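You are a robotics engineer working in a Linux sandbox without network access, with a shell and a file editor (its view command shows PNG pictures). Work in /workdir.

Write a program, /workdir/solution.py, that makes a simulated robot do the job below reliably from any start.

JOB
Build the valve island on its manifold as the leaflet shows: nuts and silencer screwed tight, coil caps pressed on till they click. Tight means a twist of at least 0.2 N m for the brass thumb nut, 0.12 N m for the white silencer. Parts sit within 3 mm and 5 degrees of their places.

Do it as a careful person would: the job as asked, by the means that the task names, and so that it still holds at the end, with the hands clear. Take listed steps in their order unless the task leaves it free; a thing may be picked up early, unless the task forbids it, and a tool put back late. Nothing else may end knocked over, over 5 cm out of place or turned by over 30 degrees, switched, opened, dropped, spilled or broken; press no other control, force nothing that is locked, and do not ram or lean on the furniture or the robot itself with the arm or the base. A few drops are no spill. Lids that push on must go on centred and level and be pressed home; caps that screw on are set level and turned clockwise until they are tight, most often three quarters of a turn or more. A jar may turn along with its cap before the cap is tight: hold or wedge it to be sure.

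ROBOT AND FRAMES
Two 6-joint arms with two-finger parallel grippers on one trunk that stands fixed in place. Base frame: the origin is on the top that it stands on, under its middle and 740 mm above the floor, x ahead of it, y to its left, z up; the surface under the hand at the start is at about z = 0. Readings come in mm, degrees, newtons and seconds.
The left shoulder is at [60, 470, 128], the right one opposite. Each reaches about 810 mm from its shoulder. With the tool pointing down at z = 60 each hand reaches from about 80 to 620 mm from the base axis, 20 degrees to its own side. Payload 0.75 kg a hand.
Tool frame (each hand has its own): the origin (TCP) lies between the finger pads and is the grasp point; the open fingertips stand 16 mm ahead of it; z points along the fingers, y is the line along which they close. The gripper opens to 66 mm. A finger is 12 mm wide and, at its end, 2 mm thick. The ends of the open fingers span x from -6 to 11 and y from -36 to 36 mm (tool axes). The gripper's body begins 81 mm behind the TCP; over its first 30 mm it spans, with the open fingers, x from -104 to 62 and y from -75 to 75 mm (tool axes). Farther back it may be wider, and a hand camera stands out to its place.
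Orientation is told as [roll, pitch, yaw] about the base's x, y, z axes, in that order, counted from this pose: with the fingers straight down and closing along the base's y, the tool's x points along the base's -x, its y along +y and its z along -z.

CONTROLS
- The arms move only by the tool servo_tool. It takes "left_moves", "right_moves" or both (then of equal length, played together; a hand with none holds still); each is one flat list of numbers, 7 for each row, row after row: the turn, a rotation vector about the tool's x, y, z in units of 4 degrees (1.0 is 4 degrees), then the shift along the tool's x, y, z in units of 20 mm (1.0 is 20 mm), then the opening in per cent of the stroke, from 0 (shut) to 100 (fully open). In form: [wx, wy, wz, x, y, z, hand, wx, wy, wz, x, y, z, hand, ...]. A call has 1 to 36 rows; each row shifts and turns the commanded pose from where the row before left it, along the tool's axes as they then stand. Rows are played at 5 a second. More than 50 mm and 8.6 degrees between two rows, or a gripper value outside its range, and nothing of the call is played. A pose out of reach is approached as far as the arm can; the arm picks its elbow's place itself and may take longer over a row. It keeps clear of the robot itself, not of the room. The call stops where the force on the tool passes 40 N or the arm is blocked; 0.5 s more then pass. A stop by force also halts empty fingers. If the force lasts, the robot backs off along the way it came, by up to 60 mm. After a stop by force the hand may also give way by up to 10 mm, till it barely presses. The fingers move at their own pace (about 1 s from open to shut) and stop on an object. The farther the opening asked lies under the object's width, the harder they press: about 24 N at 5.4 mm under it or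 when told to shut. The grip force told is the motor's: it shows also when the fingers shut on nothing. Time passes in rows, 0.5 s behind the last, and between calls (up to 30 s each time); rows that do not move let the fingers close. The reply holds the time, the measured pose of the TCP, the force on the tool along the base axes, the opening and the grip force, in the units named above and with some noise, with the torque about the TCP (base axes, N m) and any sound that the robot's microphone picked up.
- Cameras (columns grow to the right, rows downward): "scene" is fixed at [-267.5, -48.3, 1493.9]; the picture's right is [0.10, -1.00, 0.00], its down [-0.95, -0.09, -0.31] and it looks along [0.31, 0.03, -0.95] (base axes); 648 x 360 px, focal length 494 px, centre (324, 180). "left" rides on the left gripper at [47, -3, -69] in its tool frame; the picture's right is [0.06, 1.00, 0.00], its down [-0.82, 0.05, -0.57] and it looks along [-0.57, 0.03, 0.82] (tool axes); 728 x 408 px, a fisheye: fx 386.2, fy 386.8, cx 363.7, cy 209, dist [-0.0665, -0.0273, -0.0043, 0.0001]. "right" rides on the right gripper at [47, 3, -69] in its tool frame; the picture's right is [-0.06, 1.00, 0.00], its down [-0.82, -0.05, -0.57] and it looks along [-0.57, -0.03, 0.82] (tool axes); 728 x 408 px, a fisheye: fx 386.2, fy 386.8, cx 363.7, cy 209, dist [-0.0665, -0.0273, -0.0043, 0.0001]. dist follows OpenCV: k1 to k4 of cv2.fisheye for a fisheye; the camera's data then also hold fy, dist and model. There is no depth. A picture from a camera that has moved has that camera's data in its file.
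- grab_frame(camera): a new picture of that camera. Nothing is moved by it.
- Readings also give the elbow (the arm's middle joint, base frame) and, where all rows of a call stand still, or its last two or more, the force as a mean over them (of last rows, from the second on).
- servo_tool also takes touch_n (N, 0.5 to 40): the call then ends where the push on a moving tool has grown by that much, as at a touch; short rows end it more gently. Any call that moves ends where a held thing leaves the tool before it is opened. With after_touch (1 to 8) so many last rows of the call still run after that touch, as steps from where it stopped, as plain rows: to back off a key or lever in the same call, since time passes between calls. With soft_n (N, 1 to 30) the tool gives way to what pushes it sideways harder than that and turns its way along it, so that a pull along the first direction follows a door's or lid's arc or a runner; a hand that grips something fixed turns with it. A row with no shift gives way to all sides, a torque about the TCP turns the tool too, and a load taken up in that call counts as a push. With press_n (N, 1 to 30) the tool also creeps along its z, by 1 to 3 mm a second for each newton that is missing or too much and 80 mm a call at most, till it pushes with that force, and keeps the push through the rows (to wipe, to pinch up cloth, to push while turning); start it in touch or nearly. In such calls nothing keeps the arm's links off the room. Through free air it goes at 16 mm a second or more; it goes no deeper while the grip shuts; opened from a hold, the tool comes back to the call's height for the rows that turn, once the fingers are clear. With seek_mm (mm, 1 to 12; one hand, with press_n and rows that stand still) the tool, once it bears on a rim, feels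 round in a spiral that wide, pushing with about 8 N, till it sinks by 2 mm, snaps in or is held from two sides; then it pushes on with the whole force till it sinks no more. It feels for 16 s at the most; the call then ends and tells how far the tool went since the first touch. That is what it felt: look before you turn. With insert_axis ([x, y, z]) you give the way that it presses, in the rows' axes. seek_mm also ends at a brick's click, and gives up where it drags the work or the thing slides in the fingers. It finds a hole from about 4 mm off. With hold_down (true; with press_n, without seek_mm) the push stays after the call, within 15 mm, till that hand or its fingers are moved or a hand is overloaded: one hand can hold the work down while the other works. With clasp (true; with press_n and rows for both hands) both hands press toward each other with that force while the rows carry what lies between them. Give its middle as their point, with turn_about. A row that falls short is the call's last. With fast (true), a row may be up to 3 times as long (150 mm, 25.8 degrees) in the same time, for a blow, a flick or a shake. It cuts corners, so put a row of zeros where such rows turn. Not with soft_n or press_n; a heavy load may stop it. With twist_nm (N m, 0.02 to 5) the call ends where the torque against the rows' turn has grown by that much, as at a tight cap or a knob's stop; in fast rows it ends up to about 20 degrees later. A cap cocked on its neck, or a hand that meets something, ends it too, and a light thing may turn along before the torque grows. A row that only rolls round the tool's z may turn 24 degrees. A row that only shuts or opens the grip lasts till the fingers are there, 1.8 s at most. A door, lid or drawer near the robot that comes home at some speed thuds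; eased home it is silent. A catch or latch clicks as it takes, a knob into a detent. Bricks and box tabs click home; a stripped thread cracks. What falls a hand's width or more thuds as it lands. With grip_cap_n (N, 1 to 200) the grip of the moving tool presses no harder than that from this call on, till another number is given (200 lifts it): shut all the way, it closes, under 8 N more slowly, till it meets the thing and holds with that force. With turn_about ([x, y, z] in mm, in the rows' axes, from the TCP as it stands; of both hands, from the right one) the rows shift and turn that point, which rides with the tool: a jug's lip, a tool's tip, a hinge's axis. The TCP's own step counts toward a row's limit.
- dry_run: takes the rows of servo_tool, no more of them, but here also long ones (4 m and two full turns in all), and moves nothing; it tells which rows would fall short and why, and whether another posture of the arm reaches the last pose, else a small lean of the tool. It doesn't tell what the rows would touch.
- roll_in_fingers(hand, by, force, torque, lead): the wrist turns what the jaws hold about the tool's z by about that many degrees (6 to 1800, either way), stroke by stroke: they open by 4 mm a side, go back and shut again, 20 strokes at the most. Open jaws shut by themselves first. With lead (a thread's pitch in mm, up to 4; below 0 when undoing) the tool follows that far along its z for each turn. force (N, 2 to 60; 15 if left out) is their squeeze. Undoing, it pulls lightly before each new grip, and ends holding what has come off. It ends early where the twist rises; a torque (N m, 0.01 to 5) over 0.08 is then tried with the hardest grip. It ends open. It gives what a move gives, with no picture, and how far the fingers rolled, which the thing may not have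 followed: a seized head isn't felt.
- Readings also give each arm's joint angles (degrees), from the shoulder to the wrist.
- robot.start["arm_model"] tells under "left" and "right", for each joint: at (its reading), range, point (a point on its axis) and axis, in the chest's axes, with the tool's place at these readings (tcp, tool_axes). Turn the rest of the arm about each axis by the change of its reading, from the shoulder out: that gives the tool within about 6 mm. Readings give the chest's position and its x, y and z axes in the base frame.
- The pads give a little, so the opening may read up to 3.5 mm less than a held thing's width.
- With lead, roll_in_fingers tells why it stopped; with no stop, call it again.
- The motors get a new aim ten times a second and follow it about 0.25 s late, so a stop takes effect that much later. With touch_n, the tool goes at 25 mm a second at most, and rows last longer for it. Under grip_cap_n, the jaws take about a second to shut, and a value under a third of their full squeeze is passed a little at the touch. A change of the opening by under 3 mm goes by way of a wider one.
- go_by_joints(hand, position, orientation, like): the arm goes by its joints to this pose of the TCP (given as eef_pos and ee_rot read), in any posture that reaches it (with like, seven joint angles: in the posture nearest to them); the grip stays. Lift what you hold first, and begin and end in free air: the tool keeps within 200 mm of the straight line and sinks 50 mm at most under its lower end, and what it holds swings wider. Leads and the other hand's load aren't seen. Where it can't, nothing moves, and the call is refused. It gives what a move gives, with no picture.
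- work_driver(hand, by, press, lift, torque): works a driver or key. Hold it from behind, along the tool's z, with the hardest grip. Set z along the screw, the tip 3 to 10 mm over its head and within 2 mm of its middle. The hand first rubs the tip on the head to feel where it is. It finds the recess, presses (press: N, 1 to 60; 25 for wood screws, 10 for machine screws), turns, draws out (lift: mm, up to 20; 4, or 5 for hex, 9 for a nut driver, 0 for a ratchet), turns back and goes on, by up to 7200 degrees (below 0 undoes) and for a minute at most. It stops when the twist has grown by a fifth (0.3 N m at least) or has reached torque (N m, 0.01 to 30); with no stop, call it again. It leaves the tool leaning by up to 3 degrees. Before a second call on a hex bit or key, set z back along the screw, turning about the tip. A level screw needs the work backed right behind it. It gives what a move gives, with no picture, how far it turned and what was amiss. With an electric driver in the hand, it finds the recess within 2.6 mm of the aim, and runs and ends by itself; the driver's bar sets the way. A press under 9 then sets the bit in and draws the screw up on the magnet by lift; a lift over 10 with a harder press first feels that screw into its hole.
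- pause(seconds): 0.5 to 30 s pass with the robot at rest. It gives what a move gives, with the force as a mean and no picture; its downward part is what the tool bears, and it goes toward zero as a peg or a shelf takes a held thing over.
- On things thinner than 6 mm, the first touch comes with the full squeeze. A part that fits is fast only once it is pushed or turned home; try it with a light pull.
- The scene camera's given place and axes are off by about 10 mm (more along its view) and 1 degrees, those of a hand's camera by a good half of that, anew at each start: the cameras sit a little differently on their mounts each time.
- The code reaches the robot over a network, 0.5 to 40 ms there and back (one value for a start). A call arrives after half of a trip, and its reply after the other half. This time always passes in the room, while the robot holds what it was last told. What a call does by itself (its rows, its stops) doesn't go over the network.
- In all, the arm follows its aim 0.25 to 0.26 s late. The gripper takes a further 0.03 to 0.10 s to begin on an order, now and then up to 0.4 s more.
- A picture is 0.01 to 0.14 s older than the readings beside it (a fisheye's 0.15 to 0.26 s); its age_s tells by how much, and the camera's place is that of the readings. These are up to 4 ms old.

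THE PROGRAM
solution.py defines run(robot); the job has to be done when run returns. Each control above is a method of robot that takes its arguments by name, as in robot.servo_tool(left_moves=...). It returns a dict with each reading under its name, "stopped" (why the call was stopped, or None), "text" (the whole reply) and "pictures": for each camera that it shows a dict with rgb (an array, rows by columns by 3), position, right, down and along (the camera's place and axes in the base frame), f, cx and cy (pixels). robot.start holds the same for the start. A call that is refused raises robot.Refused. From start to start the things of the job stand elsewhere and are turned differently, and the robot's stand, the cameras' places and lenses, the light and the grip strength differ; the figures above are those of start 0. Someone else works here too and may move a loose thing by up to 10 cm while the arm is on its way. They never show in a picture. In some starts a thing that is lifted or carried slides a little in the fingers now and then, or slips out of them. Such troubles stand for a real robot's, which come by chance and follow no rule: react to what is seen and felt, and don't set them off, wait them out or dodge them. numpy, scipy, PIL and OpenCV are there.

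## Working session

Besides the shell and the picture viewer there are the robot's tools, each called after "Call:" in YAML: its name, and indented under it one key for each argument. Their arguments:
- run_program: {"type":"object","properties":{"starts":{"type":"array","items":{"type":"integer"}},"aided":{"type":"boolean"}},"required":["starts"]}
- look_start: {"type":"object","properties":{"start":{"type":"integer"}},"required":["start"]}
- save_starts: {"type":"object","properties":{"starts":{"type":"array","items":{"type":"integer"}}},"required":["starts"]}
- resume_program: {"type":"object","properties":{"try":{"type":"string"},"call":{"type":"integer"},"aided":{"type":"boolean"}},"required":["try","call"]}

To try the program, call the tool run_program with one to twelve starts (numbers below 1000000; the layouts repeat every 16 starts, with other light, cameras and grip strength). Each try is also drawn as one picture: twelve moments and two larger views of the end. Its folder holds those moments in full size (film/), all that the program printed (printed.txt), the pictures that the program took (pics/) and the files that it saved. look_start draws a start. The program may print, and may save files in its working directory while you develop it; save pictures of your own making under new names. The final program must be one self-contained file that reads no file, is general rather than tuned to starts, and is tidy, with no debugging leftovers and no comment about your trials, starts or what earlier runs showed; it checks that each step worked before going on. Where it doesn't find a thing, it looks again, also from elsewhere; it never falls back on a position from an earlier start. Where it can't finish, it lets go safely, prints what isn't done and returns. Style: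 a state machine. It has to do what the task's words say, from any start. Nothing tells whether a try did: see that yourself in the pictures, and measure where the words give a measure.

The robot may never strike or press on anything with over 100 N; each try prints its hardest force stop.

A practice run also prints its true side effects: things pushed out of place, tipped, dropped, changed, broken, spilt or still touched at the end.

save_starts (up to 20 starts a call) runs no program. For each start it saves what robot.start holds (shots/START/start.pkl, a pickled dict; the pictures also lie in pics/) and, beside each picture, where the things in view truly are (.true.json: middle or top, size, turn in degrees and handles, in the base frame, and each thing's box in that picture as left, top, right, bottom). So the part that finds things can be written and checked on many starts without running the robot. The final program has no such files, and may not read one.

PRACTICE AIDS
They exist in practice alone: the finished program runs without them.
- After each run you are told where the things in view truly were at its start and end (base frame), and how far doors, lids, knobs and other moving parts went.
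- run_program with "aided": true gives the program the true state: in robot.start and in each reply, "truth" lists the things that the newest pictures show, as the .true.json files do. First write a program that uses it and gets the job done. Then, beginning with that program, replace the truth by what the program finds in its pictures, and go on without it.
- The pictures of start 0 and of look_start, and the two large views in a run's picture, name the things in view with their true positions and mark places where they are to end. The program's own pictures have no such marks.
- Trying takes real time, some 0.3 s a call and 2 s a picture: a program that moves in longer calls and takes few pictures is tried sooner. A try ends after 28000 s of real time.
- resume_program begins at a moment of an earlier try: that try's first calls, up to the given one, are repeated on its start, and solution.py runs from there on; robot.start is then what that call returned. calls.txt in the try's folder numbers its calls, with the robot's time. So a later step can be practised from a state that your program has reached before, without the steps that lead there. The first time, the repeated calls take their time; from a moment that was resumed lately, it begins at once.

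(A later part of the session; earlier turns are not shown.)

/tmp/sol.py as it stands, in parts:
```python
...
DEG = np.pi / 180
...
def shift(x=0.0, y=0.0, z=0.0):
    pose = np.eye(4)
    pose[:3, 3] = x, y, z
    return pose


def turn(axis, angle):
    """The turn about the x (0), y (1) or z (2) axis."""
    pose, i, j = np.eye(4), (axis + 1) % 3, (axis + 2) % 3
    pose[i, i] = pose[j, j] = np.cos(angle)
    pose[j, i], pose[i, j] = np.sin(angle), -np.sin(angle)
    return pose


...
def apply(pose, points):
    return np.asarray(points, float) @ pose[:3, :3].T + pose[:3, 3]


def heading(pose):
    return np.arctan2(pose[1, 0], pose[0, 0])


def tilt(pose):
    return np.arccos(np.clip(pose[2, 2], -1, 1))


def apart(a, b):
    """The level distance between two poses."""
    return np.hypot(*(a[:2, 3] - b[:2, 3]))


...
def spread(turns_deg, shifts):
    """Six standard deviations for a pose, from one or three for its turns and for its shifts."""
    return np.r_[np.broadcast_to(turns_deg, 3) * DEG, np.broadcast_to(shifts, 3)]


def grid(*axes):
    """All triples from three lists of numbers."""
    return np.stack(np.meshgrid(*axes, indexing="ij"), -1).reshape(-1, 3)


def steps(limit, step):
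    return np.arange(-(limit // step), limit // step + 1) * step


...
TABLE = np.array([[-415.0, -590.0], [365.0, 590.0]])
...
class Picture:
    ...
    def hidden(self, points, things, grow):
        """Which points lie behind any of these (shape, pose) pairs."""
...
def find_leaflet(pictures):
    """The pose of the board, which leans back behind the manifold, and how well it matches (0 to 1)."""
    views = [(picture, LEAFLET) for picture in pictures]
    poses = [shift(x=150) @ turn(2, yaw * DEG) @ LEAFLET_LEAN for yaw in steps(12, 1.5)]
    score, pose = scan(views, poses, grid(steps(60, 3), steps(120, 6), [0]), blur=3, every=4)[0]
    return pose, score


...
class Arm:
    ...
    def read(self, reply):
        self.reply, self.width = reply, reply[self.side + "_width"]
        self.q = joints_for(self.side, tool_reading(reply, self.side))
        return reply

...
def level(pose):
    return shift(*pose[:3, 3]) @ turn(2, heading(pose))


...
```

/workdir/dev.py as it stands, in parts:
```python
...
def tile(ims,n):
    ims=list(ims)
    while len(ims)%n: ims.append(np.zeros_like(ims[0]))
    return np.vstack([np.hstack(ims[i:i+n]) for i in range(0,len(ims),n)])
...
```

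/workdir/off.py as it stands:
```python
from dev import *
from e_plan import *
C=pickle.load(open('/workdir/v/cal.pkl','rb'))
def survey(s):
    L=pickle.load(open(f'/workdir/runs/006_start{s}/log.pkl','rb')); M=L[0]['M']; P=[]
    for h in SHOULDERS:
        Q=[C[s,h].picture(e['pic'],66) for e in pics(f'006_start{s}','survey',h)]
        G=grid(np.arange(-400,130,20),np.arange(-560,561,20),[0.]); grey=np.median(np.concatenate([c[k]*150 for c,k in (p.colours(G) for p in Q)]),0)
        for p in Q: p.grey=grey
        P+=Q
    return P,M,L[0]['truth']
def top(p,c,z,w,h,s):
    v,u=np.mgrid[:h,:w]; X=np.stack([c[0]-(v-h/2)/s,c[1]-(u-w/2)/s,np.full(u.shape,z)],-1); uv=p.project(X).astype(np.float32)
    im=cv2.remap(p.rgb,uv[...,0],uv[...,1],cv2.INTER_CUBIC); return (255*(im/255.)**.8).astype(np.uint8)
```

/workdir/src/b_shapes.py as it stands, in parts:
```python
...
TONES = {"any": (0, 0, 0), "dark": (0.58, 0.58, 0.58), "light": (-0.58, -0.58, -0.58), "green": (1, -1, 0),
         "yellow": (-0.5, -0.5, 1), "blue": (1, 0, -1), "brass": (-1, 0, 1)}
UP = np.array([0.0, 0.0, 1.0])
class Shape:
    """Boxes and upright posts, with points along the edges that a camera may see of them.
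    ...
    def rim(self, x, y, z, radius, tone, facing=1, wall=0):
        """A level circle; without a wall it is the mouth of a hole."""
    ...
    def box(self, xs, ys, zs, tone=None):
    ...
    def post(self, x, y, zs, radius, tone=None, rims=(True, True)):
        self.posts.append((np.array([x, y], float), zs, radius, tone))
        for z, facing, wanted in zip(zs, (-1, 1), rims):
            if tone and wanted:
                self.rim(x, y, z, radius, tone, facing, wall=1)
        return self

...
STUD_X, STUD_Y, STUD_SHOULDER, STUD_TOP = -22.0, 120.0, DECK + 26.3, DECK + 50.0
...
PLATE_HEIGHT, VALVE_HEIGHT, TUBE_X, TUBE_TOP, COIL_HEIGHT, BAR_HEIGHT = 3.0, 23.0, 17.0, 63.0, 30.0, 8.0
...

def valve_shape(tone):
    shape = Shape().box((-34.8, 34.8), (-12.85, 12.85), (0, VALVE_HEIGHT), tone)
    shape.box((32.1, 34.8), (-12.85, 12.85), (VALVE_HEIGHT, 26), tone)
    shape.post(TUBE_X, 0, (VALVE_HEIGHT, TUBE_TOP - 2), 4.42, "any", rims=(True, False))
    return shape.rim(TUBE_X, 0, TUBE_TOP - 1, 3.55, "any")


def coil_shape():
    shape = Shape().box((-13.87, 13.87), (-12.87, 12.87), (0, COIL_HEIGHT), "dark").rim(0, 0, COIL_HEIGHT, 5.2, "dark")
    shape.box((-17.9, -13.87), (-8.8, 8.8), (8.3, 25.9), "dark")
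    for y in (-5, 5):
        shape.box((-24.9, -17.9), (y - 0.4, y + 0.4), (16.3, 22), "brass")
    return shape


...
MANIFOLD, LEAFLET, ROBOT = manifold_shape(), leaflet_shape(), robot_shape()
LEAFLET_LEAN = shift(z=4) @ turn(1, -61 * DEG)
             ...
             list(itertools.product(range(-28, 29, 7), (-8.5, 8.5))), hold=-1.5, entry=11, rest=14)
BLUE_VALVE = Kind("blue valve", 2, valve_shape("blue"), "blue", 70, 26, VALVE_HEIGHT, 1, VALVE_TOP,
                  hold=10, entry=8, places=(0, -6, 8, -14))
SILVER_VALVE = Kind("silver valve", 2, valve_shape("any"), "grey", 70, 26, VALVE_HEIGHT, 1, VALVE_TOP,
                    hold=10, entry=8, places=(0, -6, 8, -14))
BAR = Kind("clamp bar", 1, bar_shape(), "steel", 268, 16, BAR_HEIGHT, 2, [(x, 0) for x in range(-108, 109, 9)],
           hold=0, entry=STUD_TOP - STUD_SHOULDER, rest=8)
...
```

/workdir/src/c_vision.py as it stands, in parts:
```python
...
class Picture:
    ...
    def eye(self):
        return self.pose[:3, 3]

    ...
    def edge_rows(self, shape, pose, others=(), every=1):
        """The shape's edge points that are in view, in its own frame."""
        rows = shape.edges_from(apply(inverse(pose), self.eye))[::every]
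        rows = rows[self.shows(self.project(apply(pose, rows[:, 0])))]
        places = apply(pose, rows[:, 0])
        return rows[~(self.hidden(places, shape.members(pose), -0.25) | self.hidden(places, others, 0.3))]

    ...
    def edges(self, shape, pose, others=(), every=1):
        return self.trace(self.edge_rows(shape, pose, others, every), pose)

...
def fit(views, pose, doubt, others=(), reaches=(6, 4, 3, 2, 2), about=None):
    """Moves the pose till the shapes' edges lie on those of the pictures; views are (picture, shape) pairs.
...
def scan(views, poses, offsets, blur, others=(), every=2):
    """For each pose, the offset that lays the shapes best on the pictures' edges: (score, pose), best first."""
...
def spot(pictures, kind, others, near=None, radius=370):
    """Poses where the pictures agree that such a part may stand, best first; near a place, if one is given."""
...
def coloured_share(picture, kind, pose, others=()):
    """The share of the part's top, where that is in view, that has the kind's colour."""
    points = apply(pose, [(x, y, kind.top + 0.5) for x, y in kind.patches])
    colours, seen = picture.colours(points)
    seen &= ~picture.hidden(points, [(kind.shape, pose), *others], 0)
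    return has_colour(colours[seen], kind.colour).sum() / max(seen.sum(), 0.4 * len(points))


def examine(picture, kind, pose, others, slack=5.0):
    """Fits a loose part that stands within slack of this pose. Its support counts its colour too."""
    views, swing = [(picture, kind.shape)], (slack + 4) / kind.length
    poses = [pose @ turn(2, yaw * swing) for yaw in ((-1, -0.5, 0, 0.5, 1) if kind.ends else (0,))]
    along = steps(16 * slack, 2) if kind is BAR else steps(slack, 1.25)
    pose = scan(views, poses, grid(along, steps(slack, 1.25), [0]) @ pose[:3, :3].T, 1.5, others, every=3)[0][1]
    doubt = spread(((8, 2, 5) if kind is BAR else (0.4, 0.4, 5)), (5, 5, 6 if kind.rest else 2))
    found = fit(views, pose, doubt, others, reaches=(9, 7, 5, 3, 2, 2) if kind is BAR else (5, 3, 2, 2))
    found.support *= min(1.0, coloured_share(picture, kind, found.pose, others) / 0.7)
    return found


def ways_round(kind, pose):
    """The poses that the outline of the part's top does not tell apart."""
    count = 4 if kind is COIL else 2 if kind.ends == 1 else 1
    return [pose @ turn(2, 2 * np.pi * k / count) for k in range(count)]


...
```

View /workdir/v/a.png

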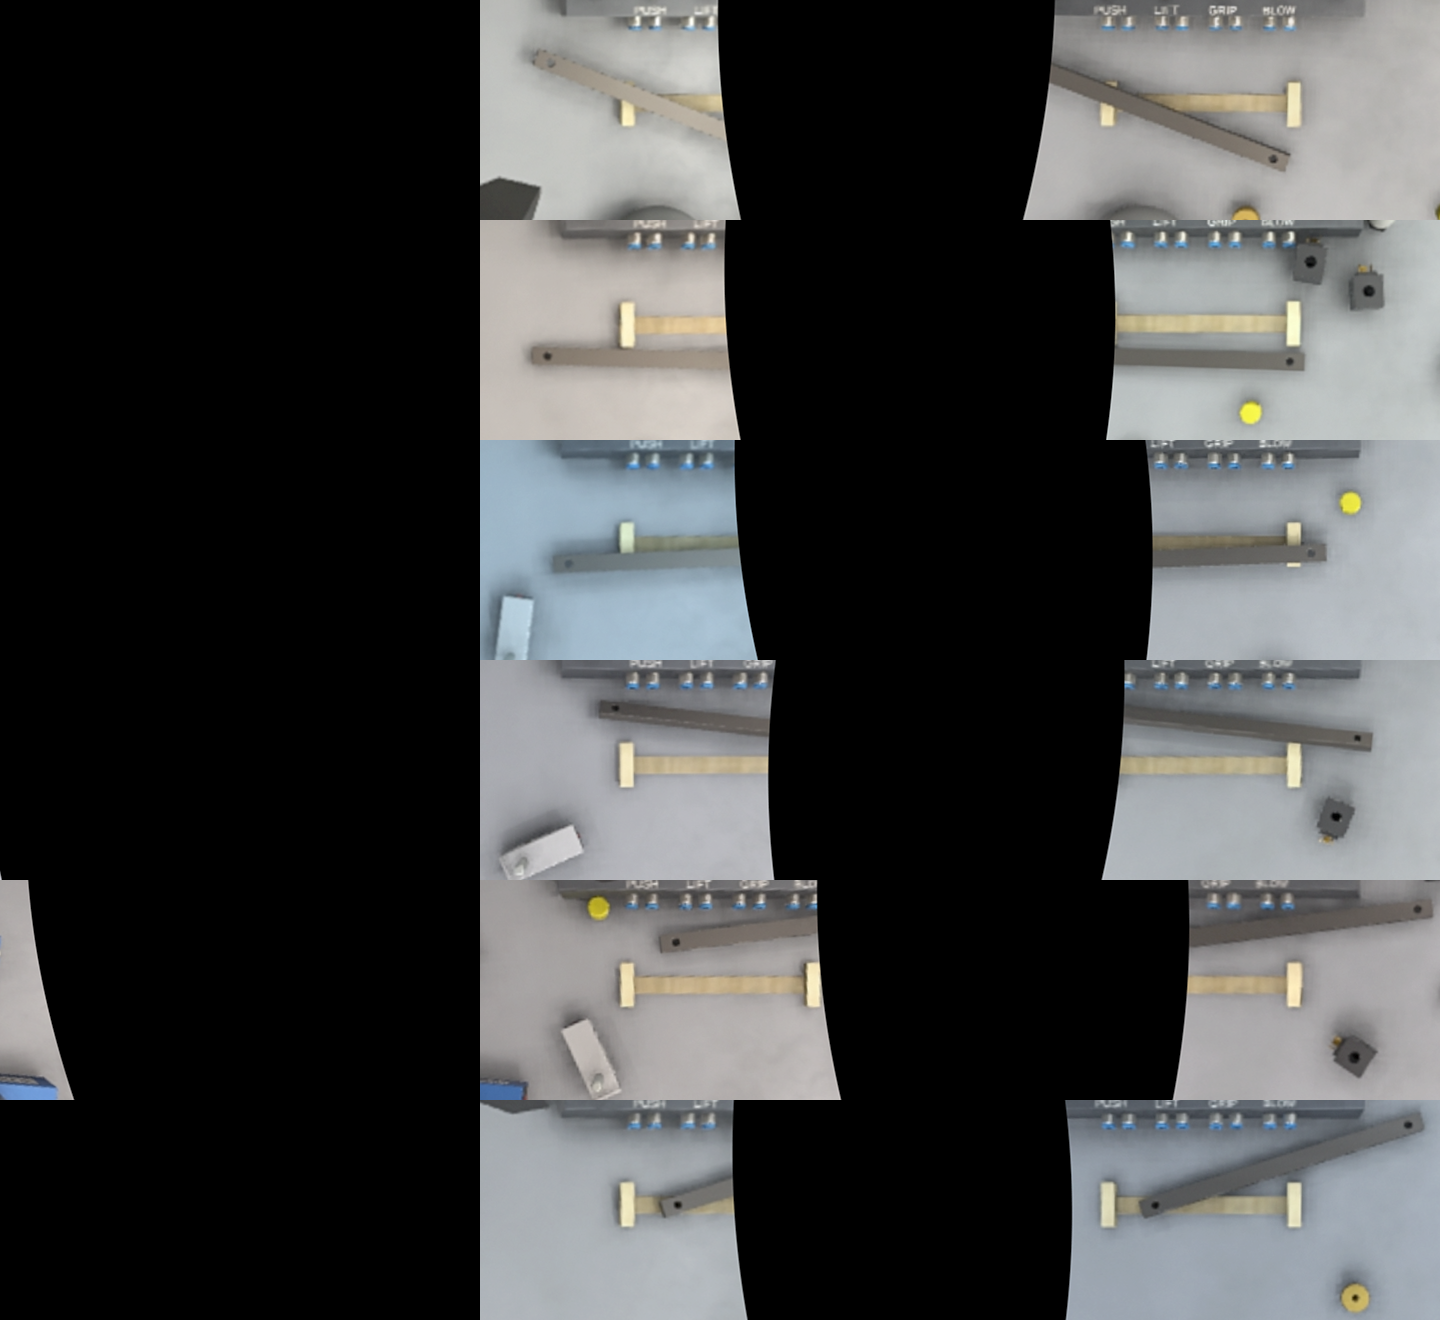

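```bash
cd /workdir; python3 - <<'E'
import re
p='src/b_shapes.py'; s=open(p).read()
a=s.index('def valve_shape'); b=s.index('def coil_shape')
s=s[:a]+'''def valve_shape():
    shape = Shape().box((-34.75, 34.75), (-12.8, 12.8), (0, VALVE_HEIGHT), "any")
    shape.box((32.2, 34.75), (-12.8, 12.8), (VALVE_HEIGHT, 26), "any")
    shape.post(TUBE_X, 0, (VALVE_HEIGHT, TUBE_TOP - 2), 4.47, "any", rims=(True, False))
    return shape.rim(TUBE_X, 0, TUBE_TOP - 0.6, 3.6, "any")


'''+s[b:]
s=s.replace('valve_shape("blue")','valve_shape()').replace('valve_shape("any")','valve_shape()')
s=s.replace('''"yellow": (-0.5, -0.5, 1), "blue": (1, 0, -1), "brass"''','''"yellow": (-0.5, -0.5, 1), "brass"''')
open(p,'w').write(s)
p='src/c_vision.py'; s=open(p).read()
a=s.index('def examine'); b=s.index('def ways_round')
s=s[:a]+'''def examine(pictures, kind, pose, others, slack=5.0):
    """Fits a loose part that stands within slack of this pose. Its support counts its colour too."""
    views, swing = [(picture, kind.shape) for picture in pictures], min((slack + 4) / kind.length, 0.5)
    yaws = steps(swing, min(swing / 2, 0.12)) if kind.ends else (0,)
    offsets = grid(steps(slack, 1.25), steps(slack, 1.25), steps(4, 2) if kind is BAR else [0])
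    pose = scan(views, [pose @ turn(2, yaw) for yaw in yaws], offsets @ level(pose)[:3, :3].T, 1.5, others, every=3)[0][1]
    if kind is BAR:
        pose = fit(views, pose, spread((1, 2, 3), 5), others, reaches=(7, 5, 3)).pose
        ends = Shape()
        ends.edges = BAR.shape.edges[np.abs(BAR.shape.edges[:, 0, 0]) > STUD_Y - 5]
        pose = slide(pictures, pose, others, 25 * slack)
        found = max((fit(views, pose @ turn(0, roll * DEG), spread((8, 2, 3), 5), others, reaches=(5, 3, 2, 2)) for roll in (0, -25, 25)),
                    key=lambda each: each.support)
    else:
        found = fit(views, pose, spread((0.4, 0.4, 5), (5, 5, 6 if kind.rest else 2)), others, reaches=(5, 3, 2, 2))
    found.support *= min(1.0, np.mean([coloured_share(picture, kind, found.pose, others) for picture in pictures]) / 0.7)
    return found


'''+s[b:]
open('/tmp/c_try.py','w').write(s)
E
cat > t13.py <<'E'
from off import *
import c_vision as V
def ex(pictures,pose,others):
    views=[(p,BAR.shape) for p in pictures]
    t=time.time()
    pose=scan(views,[pose@turn(2,a*DEG) for a in steps(4,1)],grid([0],steps(9,1.5),steps(6,3))@pose[:3,:3].T,1.5,others,every=6)[0][1]
    pose=fit(views,pose,spread((1,2,3),5),others,reaches=(7,5,3)).pose
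    pose=scan(views,[pose@shift(x=x) for x in steps(120,30)],grid(steps(15,1.5),[0],[0])@pose[:3,:3].T,1.5,others,every=2)[0][1]
    F=[fit(views,pose@shift(z=4)@turn(0,r*DEG)@shift(z=-4),spread((8,2,3),5),others,reaches=(5,3,2,2)) for r in (0,-25,25)]
    return max(F,key=lambda f:f.support),[round(f.support,2) for f in F],round(time.time()-t,1)
for s in map(int,sys.argv[1:]):
    P,M,T=survey(s); fixed=[(MANIFOLD,np.eye(4)),(LEAFLET,shift(x=130)@LEAFLET_LEAN),(ROBOT,C[s,'left'].base)]
    tr=[t for t in T if 'bar' in t['name']][0]; c=np.array(tr['centre'])-[*M[:2],0]
    print(s,'truth',c,tr['yaw'],tr['tilt'])
    S=spot(P,BAR,fixed)
    for sc,seed in S[:4]:
        shown=[len(p.edge_rows(BAR.shape,seed,fixed,3))/np.linalg.norm(p.eye-seed[:3,3]) for p in P]
        views=[P[i] for i in np.argsort(shown)[::-1][:4] if shown[i]>.3*max(shown)]
        f,ss,t=ex(views,seed@shift(z=-3),fixed)
        print('   ',round(sc,2),seed[:2,3],round(heading(seed)/DEG),len(views),'->',apply(f.pose,[0,0,4.]),round(heading(f.pose)/DEG,1),round(tilt(f.pose)/DEG,1),ss,t,[round(coloured_share(p,BAR,f.pose),1) for p in views])
E
(python3 t13.py 0 1 2 3 4 5 > v/o1.txt & python3 t13.py 6 7 8 9 10 11 > v/o2.txt; wait); cat v/o1.txt v/o2.txt | sed 's/np.float64//g' | tr -s ' '
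```

```text
0 truth [-130. 45. 10.] -112.0 3
 0.28 [ 92. -146.] 0 4 -> [ 99.65 -141.5 2.05] -2.2 5.0 [(0.33), (0.29), (0.3)] 0.5 [(0.9), (1.0), (0.7), (1.0)]
 0.27 [ 125. -167.] 47 4 -> [ 162.95 -114.64 23.28] 45.3 1.3 [(0.26), (0.23), (0.26)] 0.5 [(0.8), (0.8), (0.6), (0.9)]
 0.27 [ -13. -152.] 104 4 -> [-22. -94.84 5.32] 101.8 25.7 [(0.32), (0.34), (0.28)] 0.5 [(1.0), (1.0), (1.0), (1.0)]
 0.27 [-268. -353.] 20 2 -> [-262.18 -339.62 9.42] 21.7 2.5 [(0.28), (0.26), (0.27)] 0.2 [(0.9), (1.0)]
1 truth [-157. 38. 4.] -91.0 0
 0.29 [-154. -32.] 91 4 -> [-154.68 37.01 12.87] 88.1 5.7 [(0.82), (0.78), (0.68)] 0.7 [(1.0), (1.0), (1.0), (1.0)]
 0.28 [-67. -35.] 77 4 -> [-63.25 -37.83 18.13] 73.2 23.4 [(0.32), (0.32), (0.32)] 0.6 [(0.9), (0.9), (0.9), (0.9)]
 0.27 [-154. 97.] 91 4 -> [-156.75 38.59 5.47] 88.3 8.2 [(0.74), (0.77), (0.73)] 0.7 [(1.0), (1.0), (1.0), (1.0)]
 0.26 [-46. -23.] 91 4 -> [-42.09 -23.8 5.16] 90.6 28.0 [(0.4), (0.38), (0.45)] 0.5 [(0.9), (1.0), (1.0), (1.0)]
2 truth [-138. 19. 12.] -88.0 0
 0.28 [254. 247.] 175 3 -> [273.26 248.21 -6.7 ] 179.6 25.7 [(0.49), (0.57), (0.39)] 0.5 [(0.9), (0.8), (1.0)]
 0.27 [ -49. -116.] 91 4 -> [-56.19 -16.16 15.46] 94.5 1.7 [(0.35), (0.33), (0.32)] 0.6 [(0.8), (0.7), (0.7), (0.7)]
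 0.25 [-46. -26.] 91 4 -> [-35.73 95.82 1.23] 89.9 0.3 [(0.7), 0.0, (0.0)] 0.4 [(1.0), (0.9), (0.9), (0.7)]
 0.25 [ -4. 163.] 71 4 -> [-10.34 114.26 14.61] 70.1 19.4 [(0.31), (0.24), (0.32)] 0.5 [(0.8), (0.9), (0.7), (0.8)]
3 truth [-103. -20. 10.] -102.0 2
 0.29 [-286. 355.] 165 3 -> [-357.84 377.51 9.64] 163.8 0.6 [(0.29), (0.26), (0.23)] 0.4 [(1.0), (1.0), (0.0)]
 0.29 [167. 232.] 171 2 -> [150.13 229.57 13.07] 173.2 6.2 [(0.32), (0.26), (0.32)] 0.3 [(0.8), (0.7)]
 0.27 [ 11. 157.] 30 4 -> [ 25.69 157.49 3.18] 29.1 1.9 [(0.27), (0.2), (0.26)] 0.6 [(1.0), (1.0), (1.0), (1.0)]
 0.27 [-220. 331.] 0 4 -> [-274.75 331.76 6.13] 2.6 2.8 [(0.29), (0.28), (0.27)] 0.5 [(1.0), (1.0), (1.0), (0.1)]
4 truth [-90. -23. 8.] -96.0 33
 0.33 [-88. -35.] 81 4 -> [-89.81 -22.8 8.26] 83.6 26.9 [(0.7), (0.71), (0.8)] 0.8 [(1.0), (1.0), (1.0), (1.0)]
 0.31 [-97. -86.] 84 4 -> [-89.65 -22.86 9.32] 83.5 31.8 [(0.71), (0.69), (0.77)] 0.8 [(1.0), (1.0), (1.0), (1.0)]
 0.3 [-82. 34.] 67 4 -> [-67.83 52.04 15.24] 71.2 22.3 [(0.27), (0.26), (0.29)] 0.7 [(0.9), (0.9), (0.8), (0.8)]
 0.3 [-88. -5.] 84 4 -> [-89.84 -22.85 8.13] 83.6 25.5 [(0.71), (0.7), (0.79)] 0.7 [(1.0), (1.0), (1.0), (1.0)]
5 truth [-116. -3. 12.] -95.0 0
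 0.28 [-367. 370.] 168 2 -> [-367.45 364. 1.86] 168.8 27.9 [(0.26), (0.27), (0.28)] 0.3 [(1.0), (1.0)]
 0.27 [-94. 58.] 111 4 -> [-73.13 14.9 8.61] 106.6 26.2 [(0.24), (0.26), (0.25)] 0.6 [(1.0), (1.0), (0.9), (0.9)]
 0.27 [179. 328.] 3 2 -> [178.49 331.46 9.98] -0.5 6.8 [(0.39), (0.48), (0.31)] 0.4 [(0.9), (0.8)]
 0.26 [-49. -80.] 91 4 -> [-28.56 49.64 15.48] 85.8 0.2 [0.0, 0.0, 0.0] 0.4 [(1.0), (0.8), (0.7), (1.0)]
6 truth [-134. 18. 12.] -90.0 0
 0.3 [-49. 106.] 91 4 -> [-47.27 18.39 17.96] 87.0 20.5 [(0.42), (0.34), (0.46)] 0.6 [(1.0), (1.0), (1.0), (1.0)]
 0.27 [-352. -452.] 24 4 -> [-353.25 -442.09 2.15] 22.8 2.8 [(0.38), (0.33), (0.37)] 0.5 [(1.0), (1.0), (0.9), (1.0)]
 0.27 [-133. 55.] 87 4 -> [-133.33 19.39 13.19] 89.8 7.6 [(0.67), (0.68), (0.62)] 0.6 [(1.0), (1.0), (1.0), (1.0)]
 0.27 [167. 232.] 168 3 -> [163.78 227.1 12.18] 172.2 26.0 [(0.26), (0.31), (0.31)] 0.3 [(0.8), (0.8), (0.3)]
7 truth [-123. -1. 12.] -88.0 0
 0.31 [227. 325.] 0 2 -> [273.42 320.17 -7.3 ] -1.3 19.4 [(0.28), (0.41), (0.32)] 0.4 [(1.0), (1.0)]
 0.3 [-121. -2.] 91 4 -> [-118.63 -1.73 14.63] 92.1 4.6 [(0.52), (0.49), (0.44)] 0.8 [(1.0), (1.0), (1.0), (1.0)]
 0.29 [-316. 430.] 161 4 -> [-311.55 428.2 7.9 ] 157.8 27.2 [(0.26), (0.3), (0.31)] 0.4 [(1.0), (1.0), (0.9), (0.3)]
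 0.27 [-118. -47.] 91 4 -> [-121.97 -0.92 10.25] 92.4 17.5 [(0.5), (0.55), (0.39)] 0.6 [(1.0), (1.0), (1.0), (1.0)]
8 truth [-113. 17. 12.] -89.0 0
 0.27 [-109. -20.] 91 4 -> [-112.93 17.18 13.16] 91.3 0.4 [(0.59), (0.58), (0.56)] 0.8 [(1.0), (1.0), (1.0), (1.0)]
 0.27 [-379. -353.] 20 4 -> [-406.01 -351.26 3.26] 19.1 1.2 [(0.31), (0.29), (0.27)] 0.5 [(1.0), (1.0), (0.8), (1.0)]
 0.25 [-49. -32.] 87 4 -> [-54.77 -33.49 12.44] 90.0 1.1 [(0.38), (0.35), (0.37)] 0.6 [(0.5), (0.4), (0.6), (0.4)]
 0.24 [-43. 25.] 91 4 -> [-36.32 8.95 3.85] 89.5 24.5 [(0.47), (0.76), (0.72)] 0.4 [(1.0), (1.0), (1.0), (1.0)]
9 truth [-71. -79. 4.] -83.0 0
 0.31 [ -67. -110.] 111 4 -> [-81.69 -27.32 18.1 ] 106.8 1.7 [(0.24), (0.2), (0.23)] 0.7 [(0.9), (0.9), (1.0), (1.0)]
 0.3 [ -43. -155.] 94 4 -> [ -50.87 -192.89 13.66] 92.5 23.6 [(0.22), (0.25), (0.22)] 0.7 [(0.9), (1.0), (1.0), (0.9)]
 0.27 [-25. 160.] 60 4 -> [ 11.59 226.56 5.89] 60.3 26.5 [(0.22), (0.22), (0.23)] 0.8 [(0.7), (0.7), (0.4), (0.6)]
 0.26 [-70. 91.] 97 4 -> [-44.44 0.89 16.33] 99.7 0.6 [(0.28), (0.26), (0.27)] 0.6 [(0.9), (0.9), (0.8), (0.8)]
10 truth [-129. 2. 12.] -88.0 0
 0.3 [-277. -356.] 13 2 -> [-281.41 -349.74 5.98] 16.8 21.7 [(0.25), (0.22), (0.26)] 0.3 [(1.0), (1.0)]
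 0.29 [-133. -347.] 175 4 -> [ -8.6 -345.92 11.94] 179.0 2.5 [(0.21), (0.21), (0.2)] 0.6 [(1.0), (0.8), (0.8), (0.8)]
 0.29 [-130. -32.] 94 4 -> [-127.33 1.11 14.57] 92.5 6.4 [(0.57), (0.59), (0.43)] 0.7 [(1.0), (1.0), (1.0), (1.0)]
 0.28 [-133. 4.] 91 4 -> [-126.88 2.4 15.85] 91.9 6.7 [(0.58), (0.58), (0.44)] 0.7 [(1.0), (1.0), (1.0), (1.0)]
11 truth [-89. -74. 6.] -72.0 2
 0.41 [-88. -77.] 107 4 -> [-88.93 -74.39 6.09] 107.6 4.7 [(0.64), (0.57), (0.63)] 0.9 [(1.0), (1.0), (1.0), (1.0)]
 0.4 [-94. -56.] 107 4 -> [-88.96 -74.44 6.17] 107.6 4.4 [(0.64), (0.57), (0.63)] 0.7 [(1.0), (1.0), (1.0), (1.0)]
 0.3 [-49. -68.] 87 4 -> [-53.48 -68.67 3.13] 91.2 23.8 [(0.29), (0.38), (0.32)] 0.6 [(0.8), (0.6), (0.6), (0.5)]
 0.26 [ 59. -50.] 84 4 -> [62.95 0.43 14.6 ] 88.5 24.0 [(0.34), (0.37), (0.3)] 0.7 [(1.0), (1.0), (0.9), (1.0)]
```

```bash
cd /workdir; cat > t13.py <<'E'
from off import *
def spot_bar(pictures, others):
    axis = steps(660, 3)
    points = grid(axis, axis, [10]).reshape(len(axis), len(axis), 3)
    shade, nearest = np.full(points.shape[:2], np.nan, np.float32), np.full(points.shape[:2], 550.0)
    on_table = ((points[..., :2] > TABLE[0]) & (points[..., :2] < TABLE[1])).all(2)
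    for picture in pictures:
        colours, seen = picture.colours(points)
        distance = np.linalg.norm(points - picture.eye, axis=2)
        seen &= on_table & (distance < nearest)
        seen[seen] = ~picture.hidden(points[seen], others, -2)
        shade[seen], nearest[seen] = np.log(colours[seen].mean(1) + 0.05), distance[seen]
    found, middle = [], (len(axis) - 1) / 2
    for yaw in np.arange(0, 180, 1.5):
        turned = cv2.warpAffine(shade, cv2.getRotationMatrix2D((middle, middle), -yaw, 1), shade.shape)
        ridge = np.fmin(np.roll(turned, 5, 1), np.roll(turned, -5, 1)) - np.fmax(np.roll(turned, 1, 1), np.roll(turned, -1, 1))
        score = cv2.blur(np.nan_to_num(ridge / (np.abs(ridge) + 0.1)), (3, round(BAR.length / 3)))
        i, j = np.unravel_index(score.argmax(), score.shape)
        found.append((score[i, j], turn(2, yaw * DEG) @ shift(axis[i], axis[j], 4)))
    return sorted(found, key=lambda result: -result[0]),shade
def ex(pictures,pose,others):
    views=[(p,BAR.shape) for p in pictures]
    t=time.time()
    pose=scan(views,[pose@turn(2,a*DEG) for a in steps(2,1)],grid([0],steps(6,1.5),steps(6,2))@pose[:3,:3].T,1.5,others,every=6)[0][1]
    pose=fit(views,pose,spread((1,2,3),5),others,reaches=(7,5,3)).pose
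    pose=scan(views,[pose@shift(x=x) for x in steps(30,15)],grid(steps(7.5,1.5),[0],[0])@pose[:3,:3].T,1.5,others,every=2)[0][1]
    F=[fit(views,pose@shift(z=4)@turn(0,r*DEG)@shift(z=-4),spread((3,2,3),5),others,reaches=(5,3,2,2)) for r in (0,-28,28)]
    return max(F,key=lambda f:f.support),np.array([f.support for f in F]),round(time.time()-t,1)
ims=[]
for s in map(int,sys.argv[1:]):
    P,M,T=survey(s); fixed=[(MANIFOLD,np.eye(4)),(LEAFLET,shift(x=130)@LEAFLET_LEAN),(ROBOT,C[s,'left'].base)]
    tr=[t for t in T if 'bar' in t['name']][0]; c=np.array(tr['centre'])-[*M[:2],0]
    t=time.time(); S,sh=spot_bar(P,fixed); tried=[]; ims.append(np.nan_to_num(np.exp(sh)*170).clip(0,255).astype(np.uint8)[::-1,::-1])
    print(s,'truth',c,tr['yaw'],tr['tilt'],round(time.time()-t,1))
    for sc,seed in S:
        if any(apart(seed,x)<40 for x in tried): continue
        tried.append(seed)
        if len(tried)>2: break
        shown=[len(p.edge_rows(BAR.shape,seed,fixed,3))/np.linalg.norm(p.eye-seed[:3,3]) for p in P]
        views=[P[i] for i in np.argsort(shown)[::-1][:4] if shown[i]>.3*max(shown)]
        f,ss,t=ex(views,seed,fixed)
        print('   ',round(sc,2),seed[:2,3],round(heading(seed)/DEG),len(views),'->',apply(f.pose,[0,0,4.]),round(heading(f.pose)/DEG,1),round(tilt(f.pose)/DEG,1),ss,t,f.points)
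cv2.imwrite(f'v/b{sys.argv[1]}.png',tile(ims,3))
E
(python3 t13.py 0 1 2 3 4 5 > v/o1.txt & python3 t13.py 6 7 8 9 10 11 > v/o2.txt; wait); cat v/o1.txt v/o2.txt | sed 's/np.float64//g' | tr -s ' '
```

```text
0 truth [-130. 45. 10.] -112.0 3 2.3
 0.75 [ 45. -12.] 90 4 -> [44.71 9.78 8.53] 90.3 1.0 [0.69 0.61 0.67] 0.5 619
 0.48 [-314.48 -367.41] 12 2 -> [-324.46 -372.45 15.52] 11.0 0.7 [0.4 0.3 0.39] 0.3 588
1 truth [-157. 38. 4.] -91.0 0 2.0
 0.62 [-155. 40.07] 88 4 -> [-157.29 37.58 5.91] 88.7 22.3 [0.69 0.75 0.76] 0.6 1641
 0.58 [ 56.45 -11.97] 87 4 -> [55.04 -7.72 5.9 ] 88.9 1.6 [0.39 0.38 0.31] 0.5 566
2 truth [-138. 19. 12.] -88.0 0 2.1
 0.62 [ 56.74 -10.49] 88 4 -> [44.59 6.05 12.25] 88.8 0.3 [0.49 0.45 0.31] 0.4 223
 0.36 [-62.03 12.55] 84 4 -> [-55.76 18.21 14.35] 83.2 1.9 [0.36 0.33 0.36] 0.5 982
3 truth [-103. -20. 10.] -102.0 2 2.0
 0.64 [ 59.74 -10.57] 88 4 -> [ 62.17 -38.18 12.2 ] 90.3 1.2 [0.39 0.36 0.28] 0.6 1039
 0.53 [131.9 -49.48] 96 4 -> [141.02 -23.47 9.86] 95.9 27.5 [0.48 0.63 0.61] 0.4 666
4 truth [-90. -23. 8.] -96.0 33 2.1
 0.7 [-87.98 -24.73] 82 4 -> [-89.8 -22.75 8.35] 83.6 27.3 [0.73 0.61 0.8 ] 0.7 1890
 0.51 [ 56.45 -11.97] 87 4 -> [ 51.47 -10.86 7.94] 86.8 27.3 [0.36 0.4 0.41] 0.5 553
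5 truth [-116. -3. 12.] -95.0 0 2.1
 0.62 [56.74 10.49] 92 4 -> [60.74 -5.86 15.84] 89.3 1.0 [0.37 0.36 0.35] 0.5 1175
 0.61 [-114.35 -0.03] 86 4 -> [-116.32 -2.51 11.9 ] 85.4 0.7 [0.69 0.57 0.6 ] 0.6 1756
6 truth [-134. 18. 12.] -90.0 0 2.2
 0.52 [141. -57.] 90 4 -> [149.79 -72.94 13.88] 90.7 28.0 [0.7 0.78 0.83] 0.3 7
 0.51 [ 59.74 -10.57] 88 4 -> [65.09 3.75 11.14] 86.2 28.5 [0.35 0.37 0.35] 0.5 1378
7 truth [-123. -1. 12.] -88.0 0 2.1
 0.64 [ 53.75 -10.41] 88 4 -> [55.63 -1.49 12.15] 91.0 24.8 [0.39 0.42 0.42] 0.5 1167
 0.3 [269.55 323.05] 178 2 -> [272.92 320.35 -5.66] 179.4 26.6 [0.28 0.3 0.36] 0.3 964
8 truth [-113. 17. 12.] -89.0 0 2.0
 0.67 [56.82 -7.49] 88 4 -> [55.15 -9.68 -1.88] 89.5 1.0 [0.37 0.35 0.36] 0.4 354
 0.29 [-392.21 -362.47] 12 2 -> [-422.57 -369.86 4.1 ] 11.8 0.9 [0.42 0.33 0.35] 0.2 459
9 truth [-71. -79. 4.] -83.0 0 2.1
 0.7 [ 53.75 -10.41] 88 4 -> [45.85 1.09 8.65] 89.1 2.2 [0.83 0.81 0.81] 0.4 234
 0.51 [117.89 -44.89] 94 4 -> [124.51 -18.53 1.71] 93.5 29.3 [0.41 0.46 0.52] 0.5 1328
10 truth [-129. 2. 12.] -88.0 0 2.1
 0.48 [ 360. -387.] 90 4 -> [ 355.57 -400.92 16.88] 89.4 1.3 [0.53 0.43 0.46] 0.5 1115
 0.48 [53.67 13.41] 92 4 -> [53.29 13.46 9.88] 90.0 1.2 [0.44 0.31 0.36] 0.5 1037
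11 truth [-89. -74. 6.] -72.0 2 2.1
 0.52 [ 60.61 -22.42] 92 4 -> [52.15 4.11 18.23] 92.8 1.1 [0.4 0.38 0.37] 0.5 672
 0.51 [-86.88 -72.39] 108 4 -> [-88.97 -74.42 6.08] 107.6 3.0 [0.63 0.53 0.45] 0.6 1766
```

View /workdir/v/b0.png

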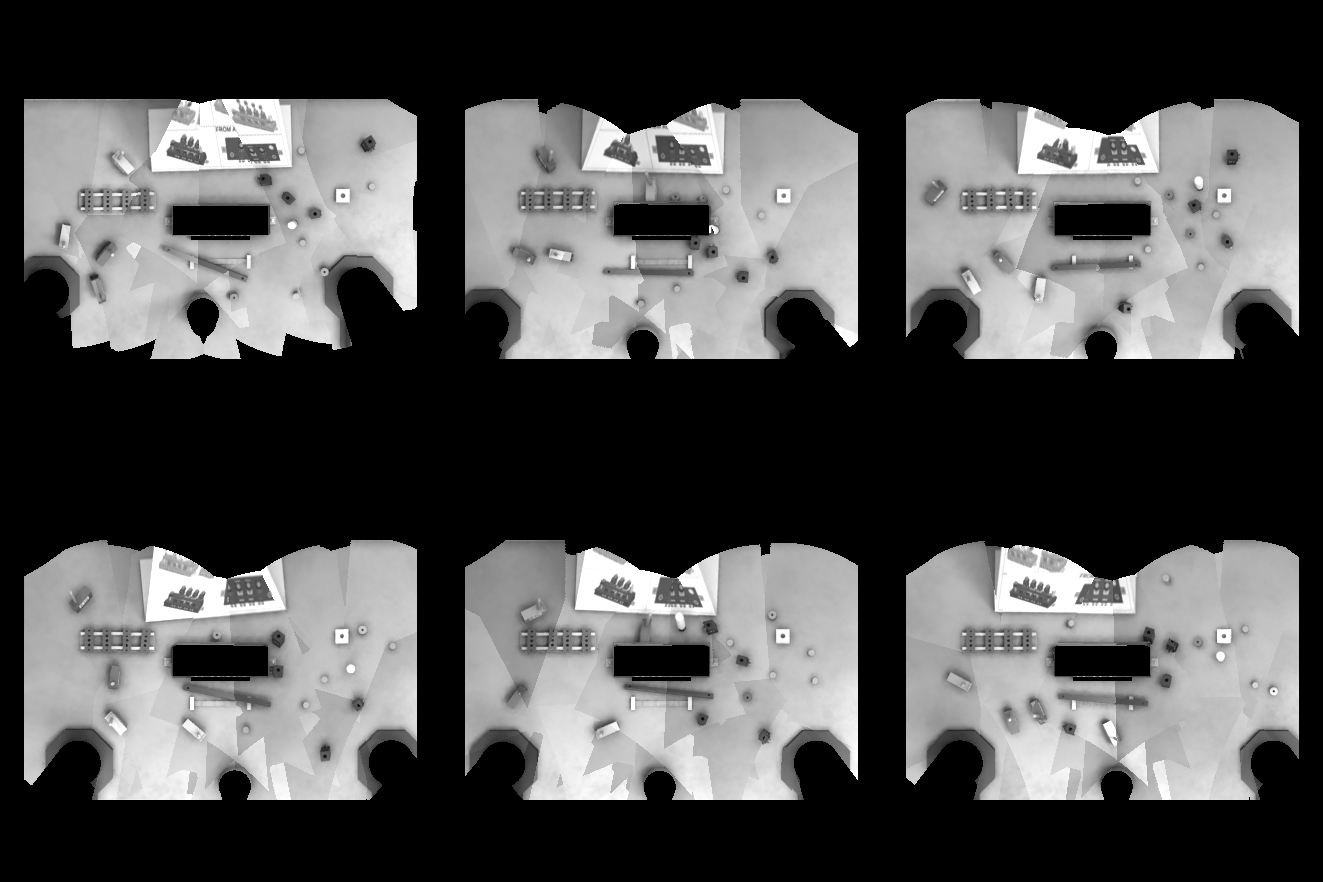

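```bash
cd /workdir; sed -i 's/np.fmin/np.minimum/; s/np.fmax/np.maximum/; s/others, -2)/others, -1)/' t13.py; (python3 t13.py 0 1 2 3 4 5 > v/o1.txt & python3 t13.py 6 7 8 9 10 11 > v/o2.txt; wait); cat v/o1.txt v/o2.txt | sed 's/np.float64//g' | tr -s ' '
```

```text
0 truth [-130. 45. 10.] -112.0 3 2.5
 0.42 [-127.11 45.58] 69 4 -> [-129.74 44.89 10.21] 68.3 3.2 [0.72 0.53 0.53] 0.6 1653
 0.19 [ 368.17 -144.38] 16 1 -> [ 330.36 -148.11 3.09] 23.8 20.3 [0.46 0.42 0.65] 0.2 482
1 truth [-157. 38. 4.] -91.0 0 2.3
 0.62 [-155. 40.07] 88 4 -> [-157.29 37.58 5.91] 88.7 22.3 [0.69 0.75 0.76] 0.6 1641
 0.35 [-157.71 -53.79] 86 4 -> [-156.04 -13.24 14.79] 88.9 20.5 [0.59 0.57 0.59] 0.6 1636
2 truth [-138. 19. 12.] -88.0 0 2.2
 0.46 [-132.5 17.54] 92 4 -> [-137.4 18.86 13.13] 92.3 2.5 [0.7 0.63 0.59] 0.5 1114
 0.31 [-132.82 -29.53] 88 4 -> [-136.59 3.25 13.78] 92.1 0.7 [0.64 0.54 0.44] 0.5 1077
3 truth [-103. -20. 10.] -102.0 2 2.1
 0.44 [-102.63 -21.12] 78 4 -> [-102.28 -19.34 11. ] 78.0 17.4 [0.56 0.68 0.42] 0.6 1767
 0.21 [-113.74 -85.26] 81 4 -> [-108.71 -49.24 13.03] 78.1 5.5 [0.57 0.52 0.42] 0.5 1482
4 truth [-90. -23. 8.] -96.0 33 2.0
 0.69 [-89.97 -23.73] 84 4 -> [-89.8 -22.75 8.34] 83.6 27.3 [0.73 0.61 0.8 ] 0.6 1891
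 0.33 [-100.72 -144.93] 87 4 -> [-101.52 -127.52 8. ] 83.7 4.7 [0.48 0.41 0.48] 0.6 1904
5 truth [-116. -3. 12.] -95.0 0 2.1
 0.61 [-114.35 -0.03] 86 4 -> [-116.32 -2.51 11.9 ] 85.4 0.7 [0.69 0.57 0.6 ] 0.5 1756
 0.39 [282. 333.] 0 2 -> [283.11 330.65 7.03] -0.4 0.7 [0.36 0.34 0.31] 0.3 655
6 truth [-134. 18. 12.] -90.0 0 2.3
 0.49 [-129. 24.] 90 4 -> [-133.54 19.33 13.09] 89.8 2.1 [0.66 0.64 0.59] 0.6 1548
 0.32 [-131.01 92.27] 93 4 -> [-124.85 53.9 3.89] 94.7 27.7 [0.31 0.31 0.28] 0.5 1633
7 truth [-123. -1. 12.] -88.0 0 2.3
 0.46 [-116.96 -3.06] 92 4 -> [-118.76 -1.79 14.58] 92.2 3.1 [0.52 0.48 0.46] 0.6 1635
 0.38 [111.51 18.09] 88 4 -> [124.06 15.81 10.08] 89.7 26.6 [0.41 0.41 0.55] 0.6 1713
8 truth [-113. 17. 12.] -89.0 0 2.1
 0.5 [-108.75 27.16] 92 4 -> [-112.88 17.24 12.99] 91.3 1.1 [0.59 0.53 0.52] 0.6 1510
 0.2 [ 277.57 -263.89] 177 1 -> [ 277.92 -260.67 0.8 ] 178.0 21.0 [0.24 0.47 0.31] 0.2 482
9 truth [-71. -79. 4.] -83.0 0 2.2
 0.37 [112.55 56.97] 92 4 -> [123.83 44.65 -2.06] 93.9 29.7 [0.44 0.51 0.54] 0.6 1481
 0.26 [116. -20.96] 94 4 -> [122.18 13.61 2.25] 93.2 30.0 [0.42 0.48 0.55] 0.5 1408
10 truth [-129. 2. 12.] -88.0 0 2.2
 0.44 [-123.62 8.54] 93 4 -> [-118.45 6.82 2.99] 94.7 28.3 [0.43 0.4 0.45] 0.6 1581
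 0.38 [342. 255.] 90 3 -> [350.62 227.7 14.07] 89.1 24.8 [0.48 0.46 0.49] 0.3 823
11 truth [-89. -74. 6.] -72.0 2 2.1
 0.5 [-86.88 -72.39] 108 4 -> [-88.97 -74.42 6.08] 107.6 3.0 [0.63 0.53 0.45] 0.5 1766
 0.2 [ 294.4 -217.78] 178 2 -> [ 287.85 -214.8 -0.8 ] 178.6 24.0 [0.31 0.42 0.36] 0.2 756
```

```bash
cd /workdir; python3 - <<'E'
s=open('t13.py').read()
s=s.replace("(LEAFLET,shift(x=130)@LEAFLET_LEAN)","(LEAFLET,find_leaflet(P)[0])").replace("if len(tried)>2","if len(tried)>3")
s=s.replace('''    pose=scan(views,[pose@turn(2,a*DEG) for a in steps(2,1)],grid([0],steps(6,1.5),steps(6,2))@pose[:3,:3].T,1.5,others,every=6)[0][1]
    pose=fit(views,pose,spread((1,2,3),5),others,reaches=(7,5,3)).pose
''','''    pose=scan(views,[pose@shift(z=4)@turn(2,a*DEG)@turn(1,b*DEG)@shift(z=-4) for a in steps(1.6,.8) for b in (0,-2.5,2.5)],grid([0],steps(7,1),steps(4,2))@pose[:3,:3].T,1.,others,every=6)[0][1]
    pose=fit(views,pose,spread((1,2,3),5),others,reaches=(4,3,2)).pose
''').replace("reaches=(5,3,2,2)","reaches=(4,3,2,2)")
open('t13.py','w').write(s)
E
(python3 t13.py 0 1 2 3 4 5 > v/o1.txt & python3 t13.py 6 7 8 9 10 11 > v/o2.txt; wait); cat v/o1.txt v/o2.txt | sed 's/np.float64//g' | tr -s ' '
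```

```text
0 truth [-130. 45. 10.] -112.0 3 2.5
 0.42 [-127.11 45.58] 69 4 -> [-129.73 44.9 10.22] 68.3 3.2 [0.72 0.52 0.54] 0.9 1653
 0.27 [140.51 70.45] 93 4 -> [140.53 56.02 16.44] 93.2 30.2 [0.41 0.45 0.47] 0.9 1710
 0.2 [297.24 223.86] 2 4 -> [283.42 220.71 4.13] 2.2 28.0 [0.46 0.54 0.42] 0.7 1077
1 truth [-157. 38. 4.] -91.0 0 2.2
 0.62 [-155. 40.07] 88 4 -> [-157.53 37.95 4.93] 88.6 23.4 [0.71 0.75 0.76] 0.8 1648
 0.35 [-157.71 -53.79] 86 4 -> [-156.06 -11.49 12.89] 88.2 3.8 [0.58 0.58 0.58] 0.8 1420
 0.29 [282.5 244.69] 178 3 -> [291.9 242.41 0.87] 179.0 22.5 [0.32 0.39 0.44] 0.5 747
2 truth [-138. 19. 12.] -88.0 0 2.2
 0.46 [-132.5 17.54] 92 4 -> [-137.4 18.87 13.14] 92.3 2.5 [0.7 0.63 0.58] 0.7 1114
 0.31 [-132.82 -29.53] 88 4 -> [-136.61 2.86 13.64] 92.1 0.7 [0.65 0.53 0.44] 0.7 1079
 0.22 [273. 264.] 0 3 -> [285.57 261.12 -4.83] 0.9 20.1 [0.36 0.49 0.4 ] 0.5 867
3 truth [-103. -20. 10.] -102.0 2 2.2
 0.47 [129.85 -58.75] 96 4 -> [137.18 -42.34 4.08] 95.6 29.5 [0.46 0.55 0.6 ] 0.7 1483
 0.44 [-102.63 -21.12] 78 4 -> [-103.16 -19.78 9.72] 78.1 6.3 [0.72 0.7 0.51] 0.8 1771
 0.21 [-113.74 -85.26] 81 4 -> [-108.91 -49.64 12.65] 78.2 5.8 [0.58 0.52 0.43] 0.7 1485
4 truth [-90. -23. 8.] -96.0 33 2.2
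 0.69 [-89.97 -23.73] 84 4 -> [-89.81 -22.77 8.33] 83.6 27.4 [0.72 0.61 0.8 ] 0.9 1891
 0.33 [-100.72 -144.93] 87 4 -> [-101.48 -127.81 8.2 ] 83.6 30.4 [0.47 0.41 0.48] 0.9 1904
 0.22 [287.07 261.33] 177 2 -> [298.43 260.5 1.02] 178.5 23.9 [0.33 0.39 0.47] 0.4 711
5 truth [-116. -3. 12.] -95.0 0 2.3
 0.61 [-114.35 -0.03] 86 4 -> [-116.32 -2.5 11.91] 85.4 0.7 [0.68 0.57 0.61] 0.9 1756
 0.33 [-117.49 -42.02] 82 4 -> [-116. -2.56 11.99] 85.4 1.5 [0.66 0.58 0.44] 0.8 1632
 0.3 [133.6 59.52] 88 4 -> [139.35 44.65 7.36] 89.2 29.9 [0.47 0.52 0.59] 0.8 1706
6 truth [-134. 18. 12.] -90.0 0 2.5
 0.49 [-129. 24.] 90 4 -> [-133.53 19.36 13.14] 89.8 2.2 [0.65 0.61 0.58] 0.8 1547
 0.43 [139.92 -71.36] 92 4 -> [153.73 -60.82 -4.84] 91.5 29.2 [0.46 0.46 0.6 ] 0.9 1587
 0.33 [140.18 -19.36] 87 4 -> [146.03 -58.09 3.85] 89.7 29.3 [0.5 0.59 0.64] 0.8 1658
7 truth [-123. -1. 12.] -88.0 0 2.4
 0.46 [-116.96 -3.06] 92 4 -> [-118.72 -1.76 14.62] 92.2 3.5 [0.52 0.46 0.42] 0.8 1634
 0.46 [114.9 33. ] 88 4 -> [129.75 47.33 3.02] 87.7 25.9 [0.47 0.52 0.56] 0.9 1258
 0.3 [269.55 323.05] 178 2 -> [267.27 321.59 -0.14] 177.9 29.3 [0.27 0.37 0.37] 0.4 964
8 truth [-113. 17. 12.] -89.0 0 2.1
 0.5 [-108.75 27.16] 92 4 -> [-112.89 17.23 13.02] 91.3 1.0 [0.59 0.53 0.51] 0.8 1510
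 0.3 [141.97 35.3 ] 88 4 -> [153.87 32.2 -0.21] 87.2 27.8 [0.32 0.28 0.48] 0.8 1271
 0.21 [292.26 184.71] 2 4 -> [302.52 176.24 0.18] -1.0 28.9 [0.39 0.46 0.39] 0.7 891
9 truth [-71. -79. 4.] -83.0 0 2.2
 0.48 [117.89 -44.89] 94 4 -> [129.54 -74.1 -0.43] 95.6 29.3 [0.46 0.52 0.55] 0.8 1531
 0.4 [121.99 -98.79] 96 4 -> [134.05 -79.44 -8.19] 94.8 27.7 [0.47 0.51 0.5 ] 0.8 1489
 0.17 [-116.55 -324.16] 14 4 -> [ -82.49 -322.88 15.05] 16.0 0.6 [0.21 0.19 0.18] 0.7 1759
10 truth [-129. 2. 12.] -88.0 0 2.1
 0.44 [-123.62 8.54] 93 4 -> [-116.01 7.27 9.28] 94.6 25.7 [0.49 0.47 0.49] 0.8 1575
 0.38 [342. 255.] 90 4 -> [348.87 228.68 13.82] 90.9 30.3 [0.43 0.36 0.54] 0.7 985
 0.31 [-126.24 53.1 ] 96 4 -> [-117.53 16.91 6.9 ] 95.1 26.6 [0.45 0.45 0.49] 0.8 1590
11 truth [-89. -74. 6.] -72.0 2 2.1
 0.5 [-86.88 -72.39] 108 4 -> [-88.95 -74.46 6.08] 107.6 3.1 [0.63 0.52 0.45] 0.8 1766
 0.45 [135.9 32.45] 88 4 -> [146.71 3.53 -3.97] 87.8 29.5 [0.47 0.54 0.52] 0.8 1697
 0.33 [135.9 -32.45] 92 4 -> [145.73 -62.08 -5.91] 88.7 30.0 [0.49 0.55 0.51] 0.8 1478
```

```bash
cd /workdir; python3 - <<'E'
import cv2,numpy as np
im=cv2.imread('v/b6.png'); n=441
cv2.imwrite('v/a.png',np.hstack([cv2.resize(im[i*n+150:i*n+300,j*n+130:j*n+310],None,fx=2.7,fy=2.7,interpolation=cv2.INTER_CUBIC) for i,j in((0,1),(1,0),(1,1))]))
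E
```

```text
(no output)
```

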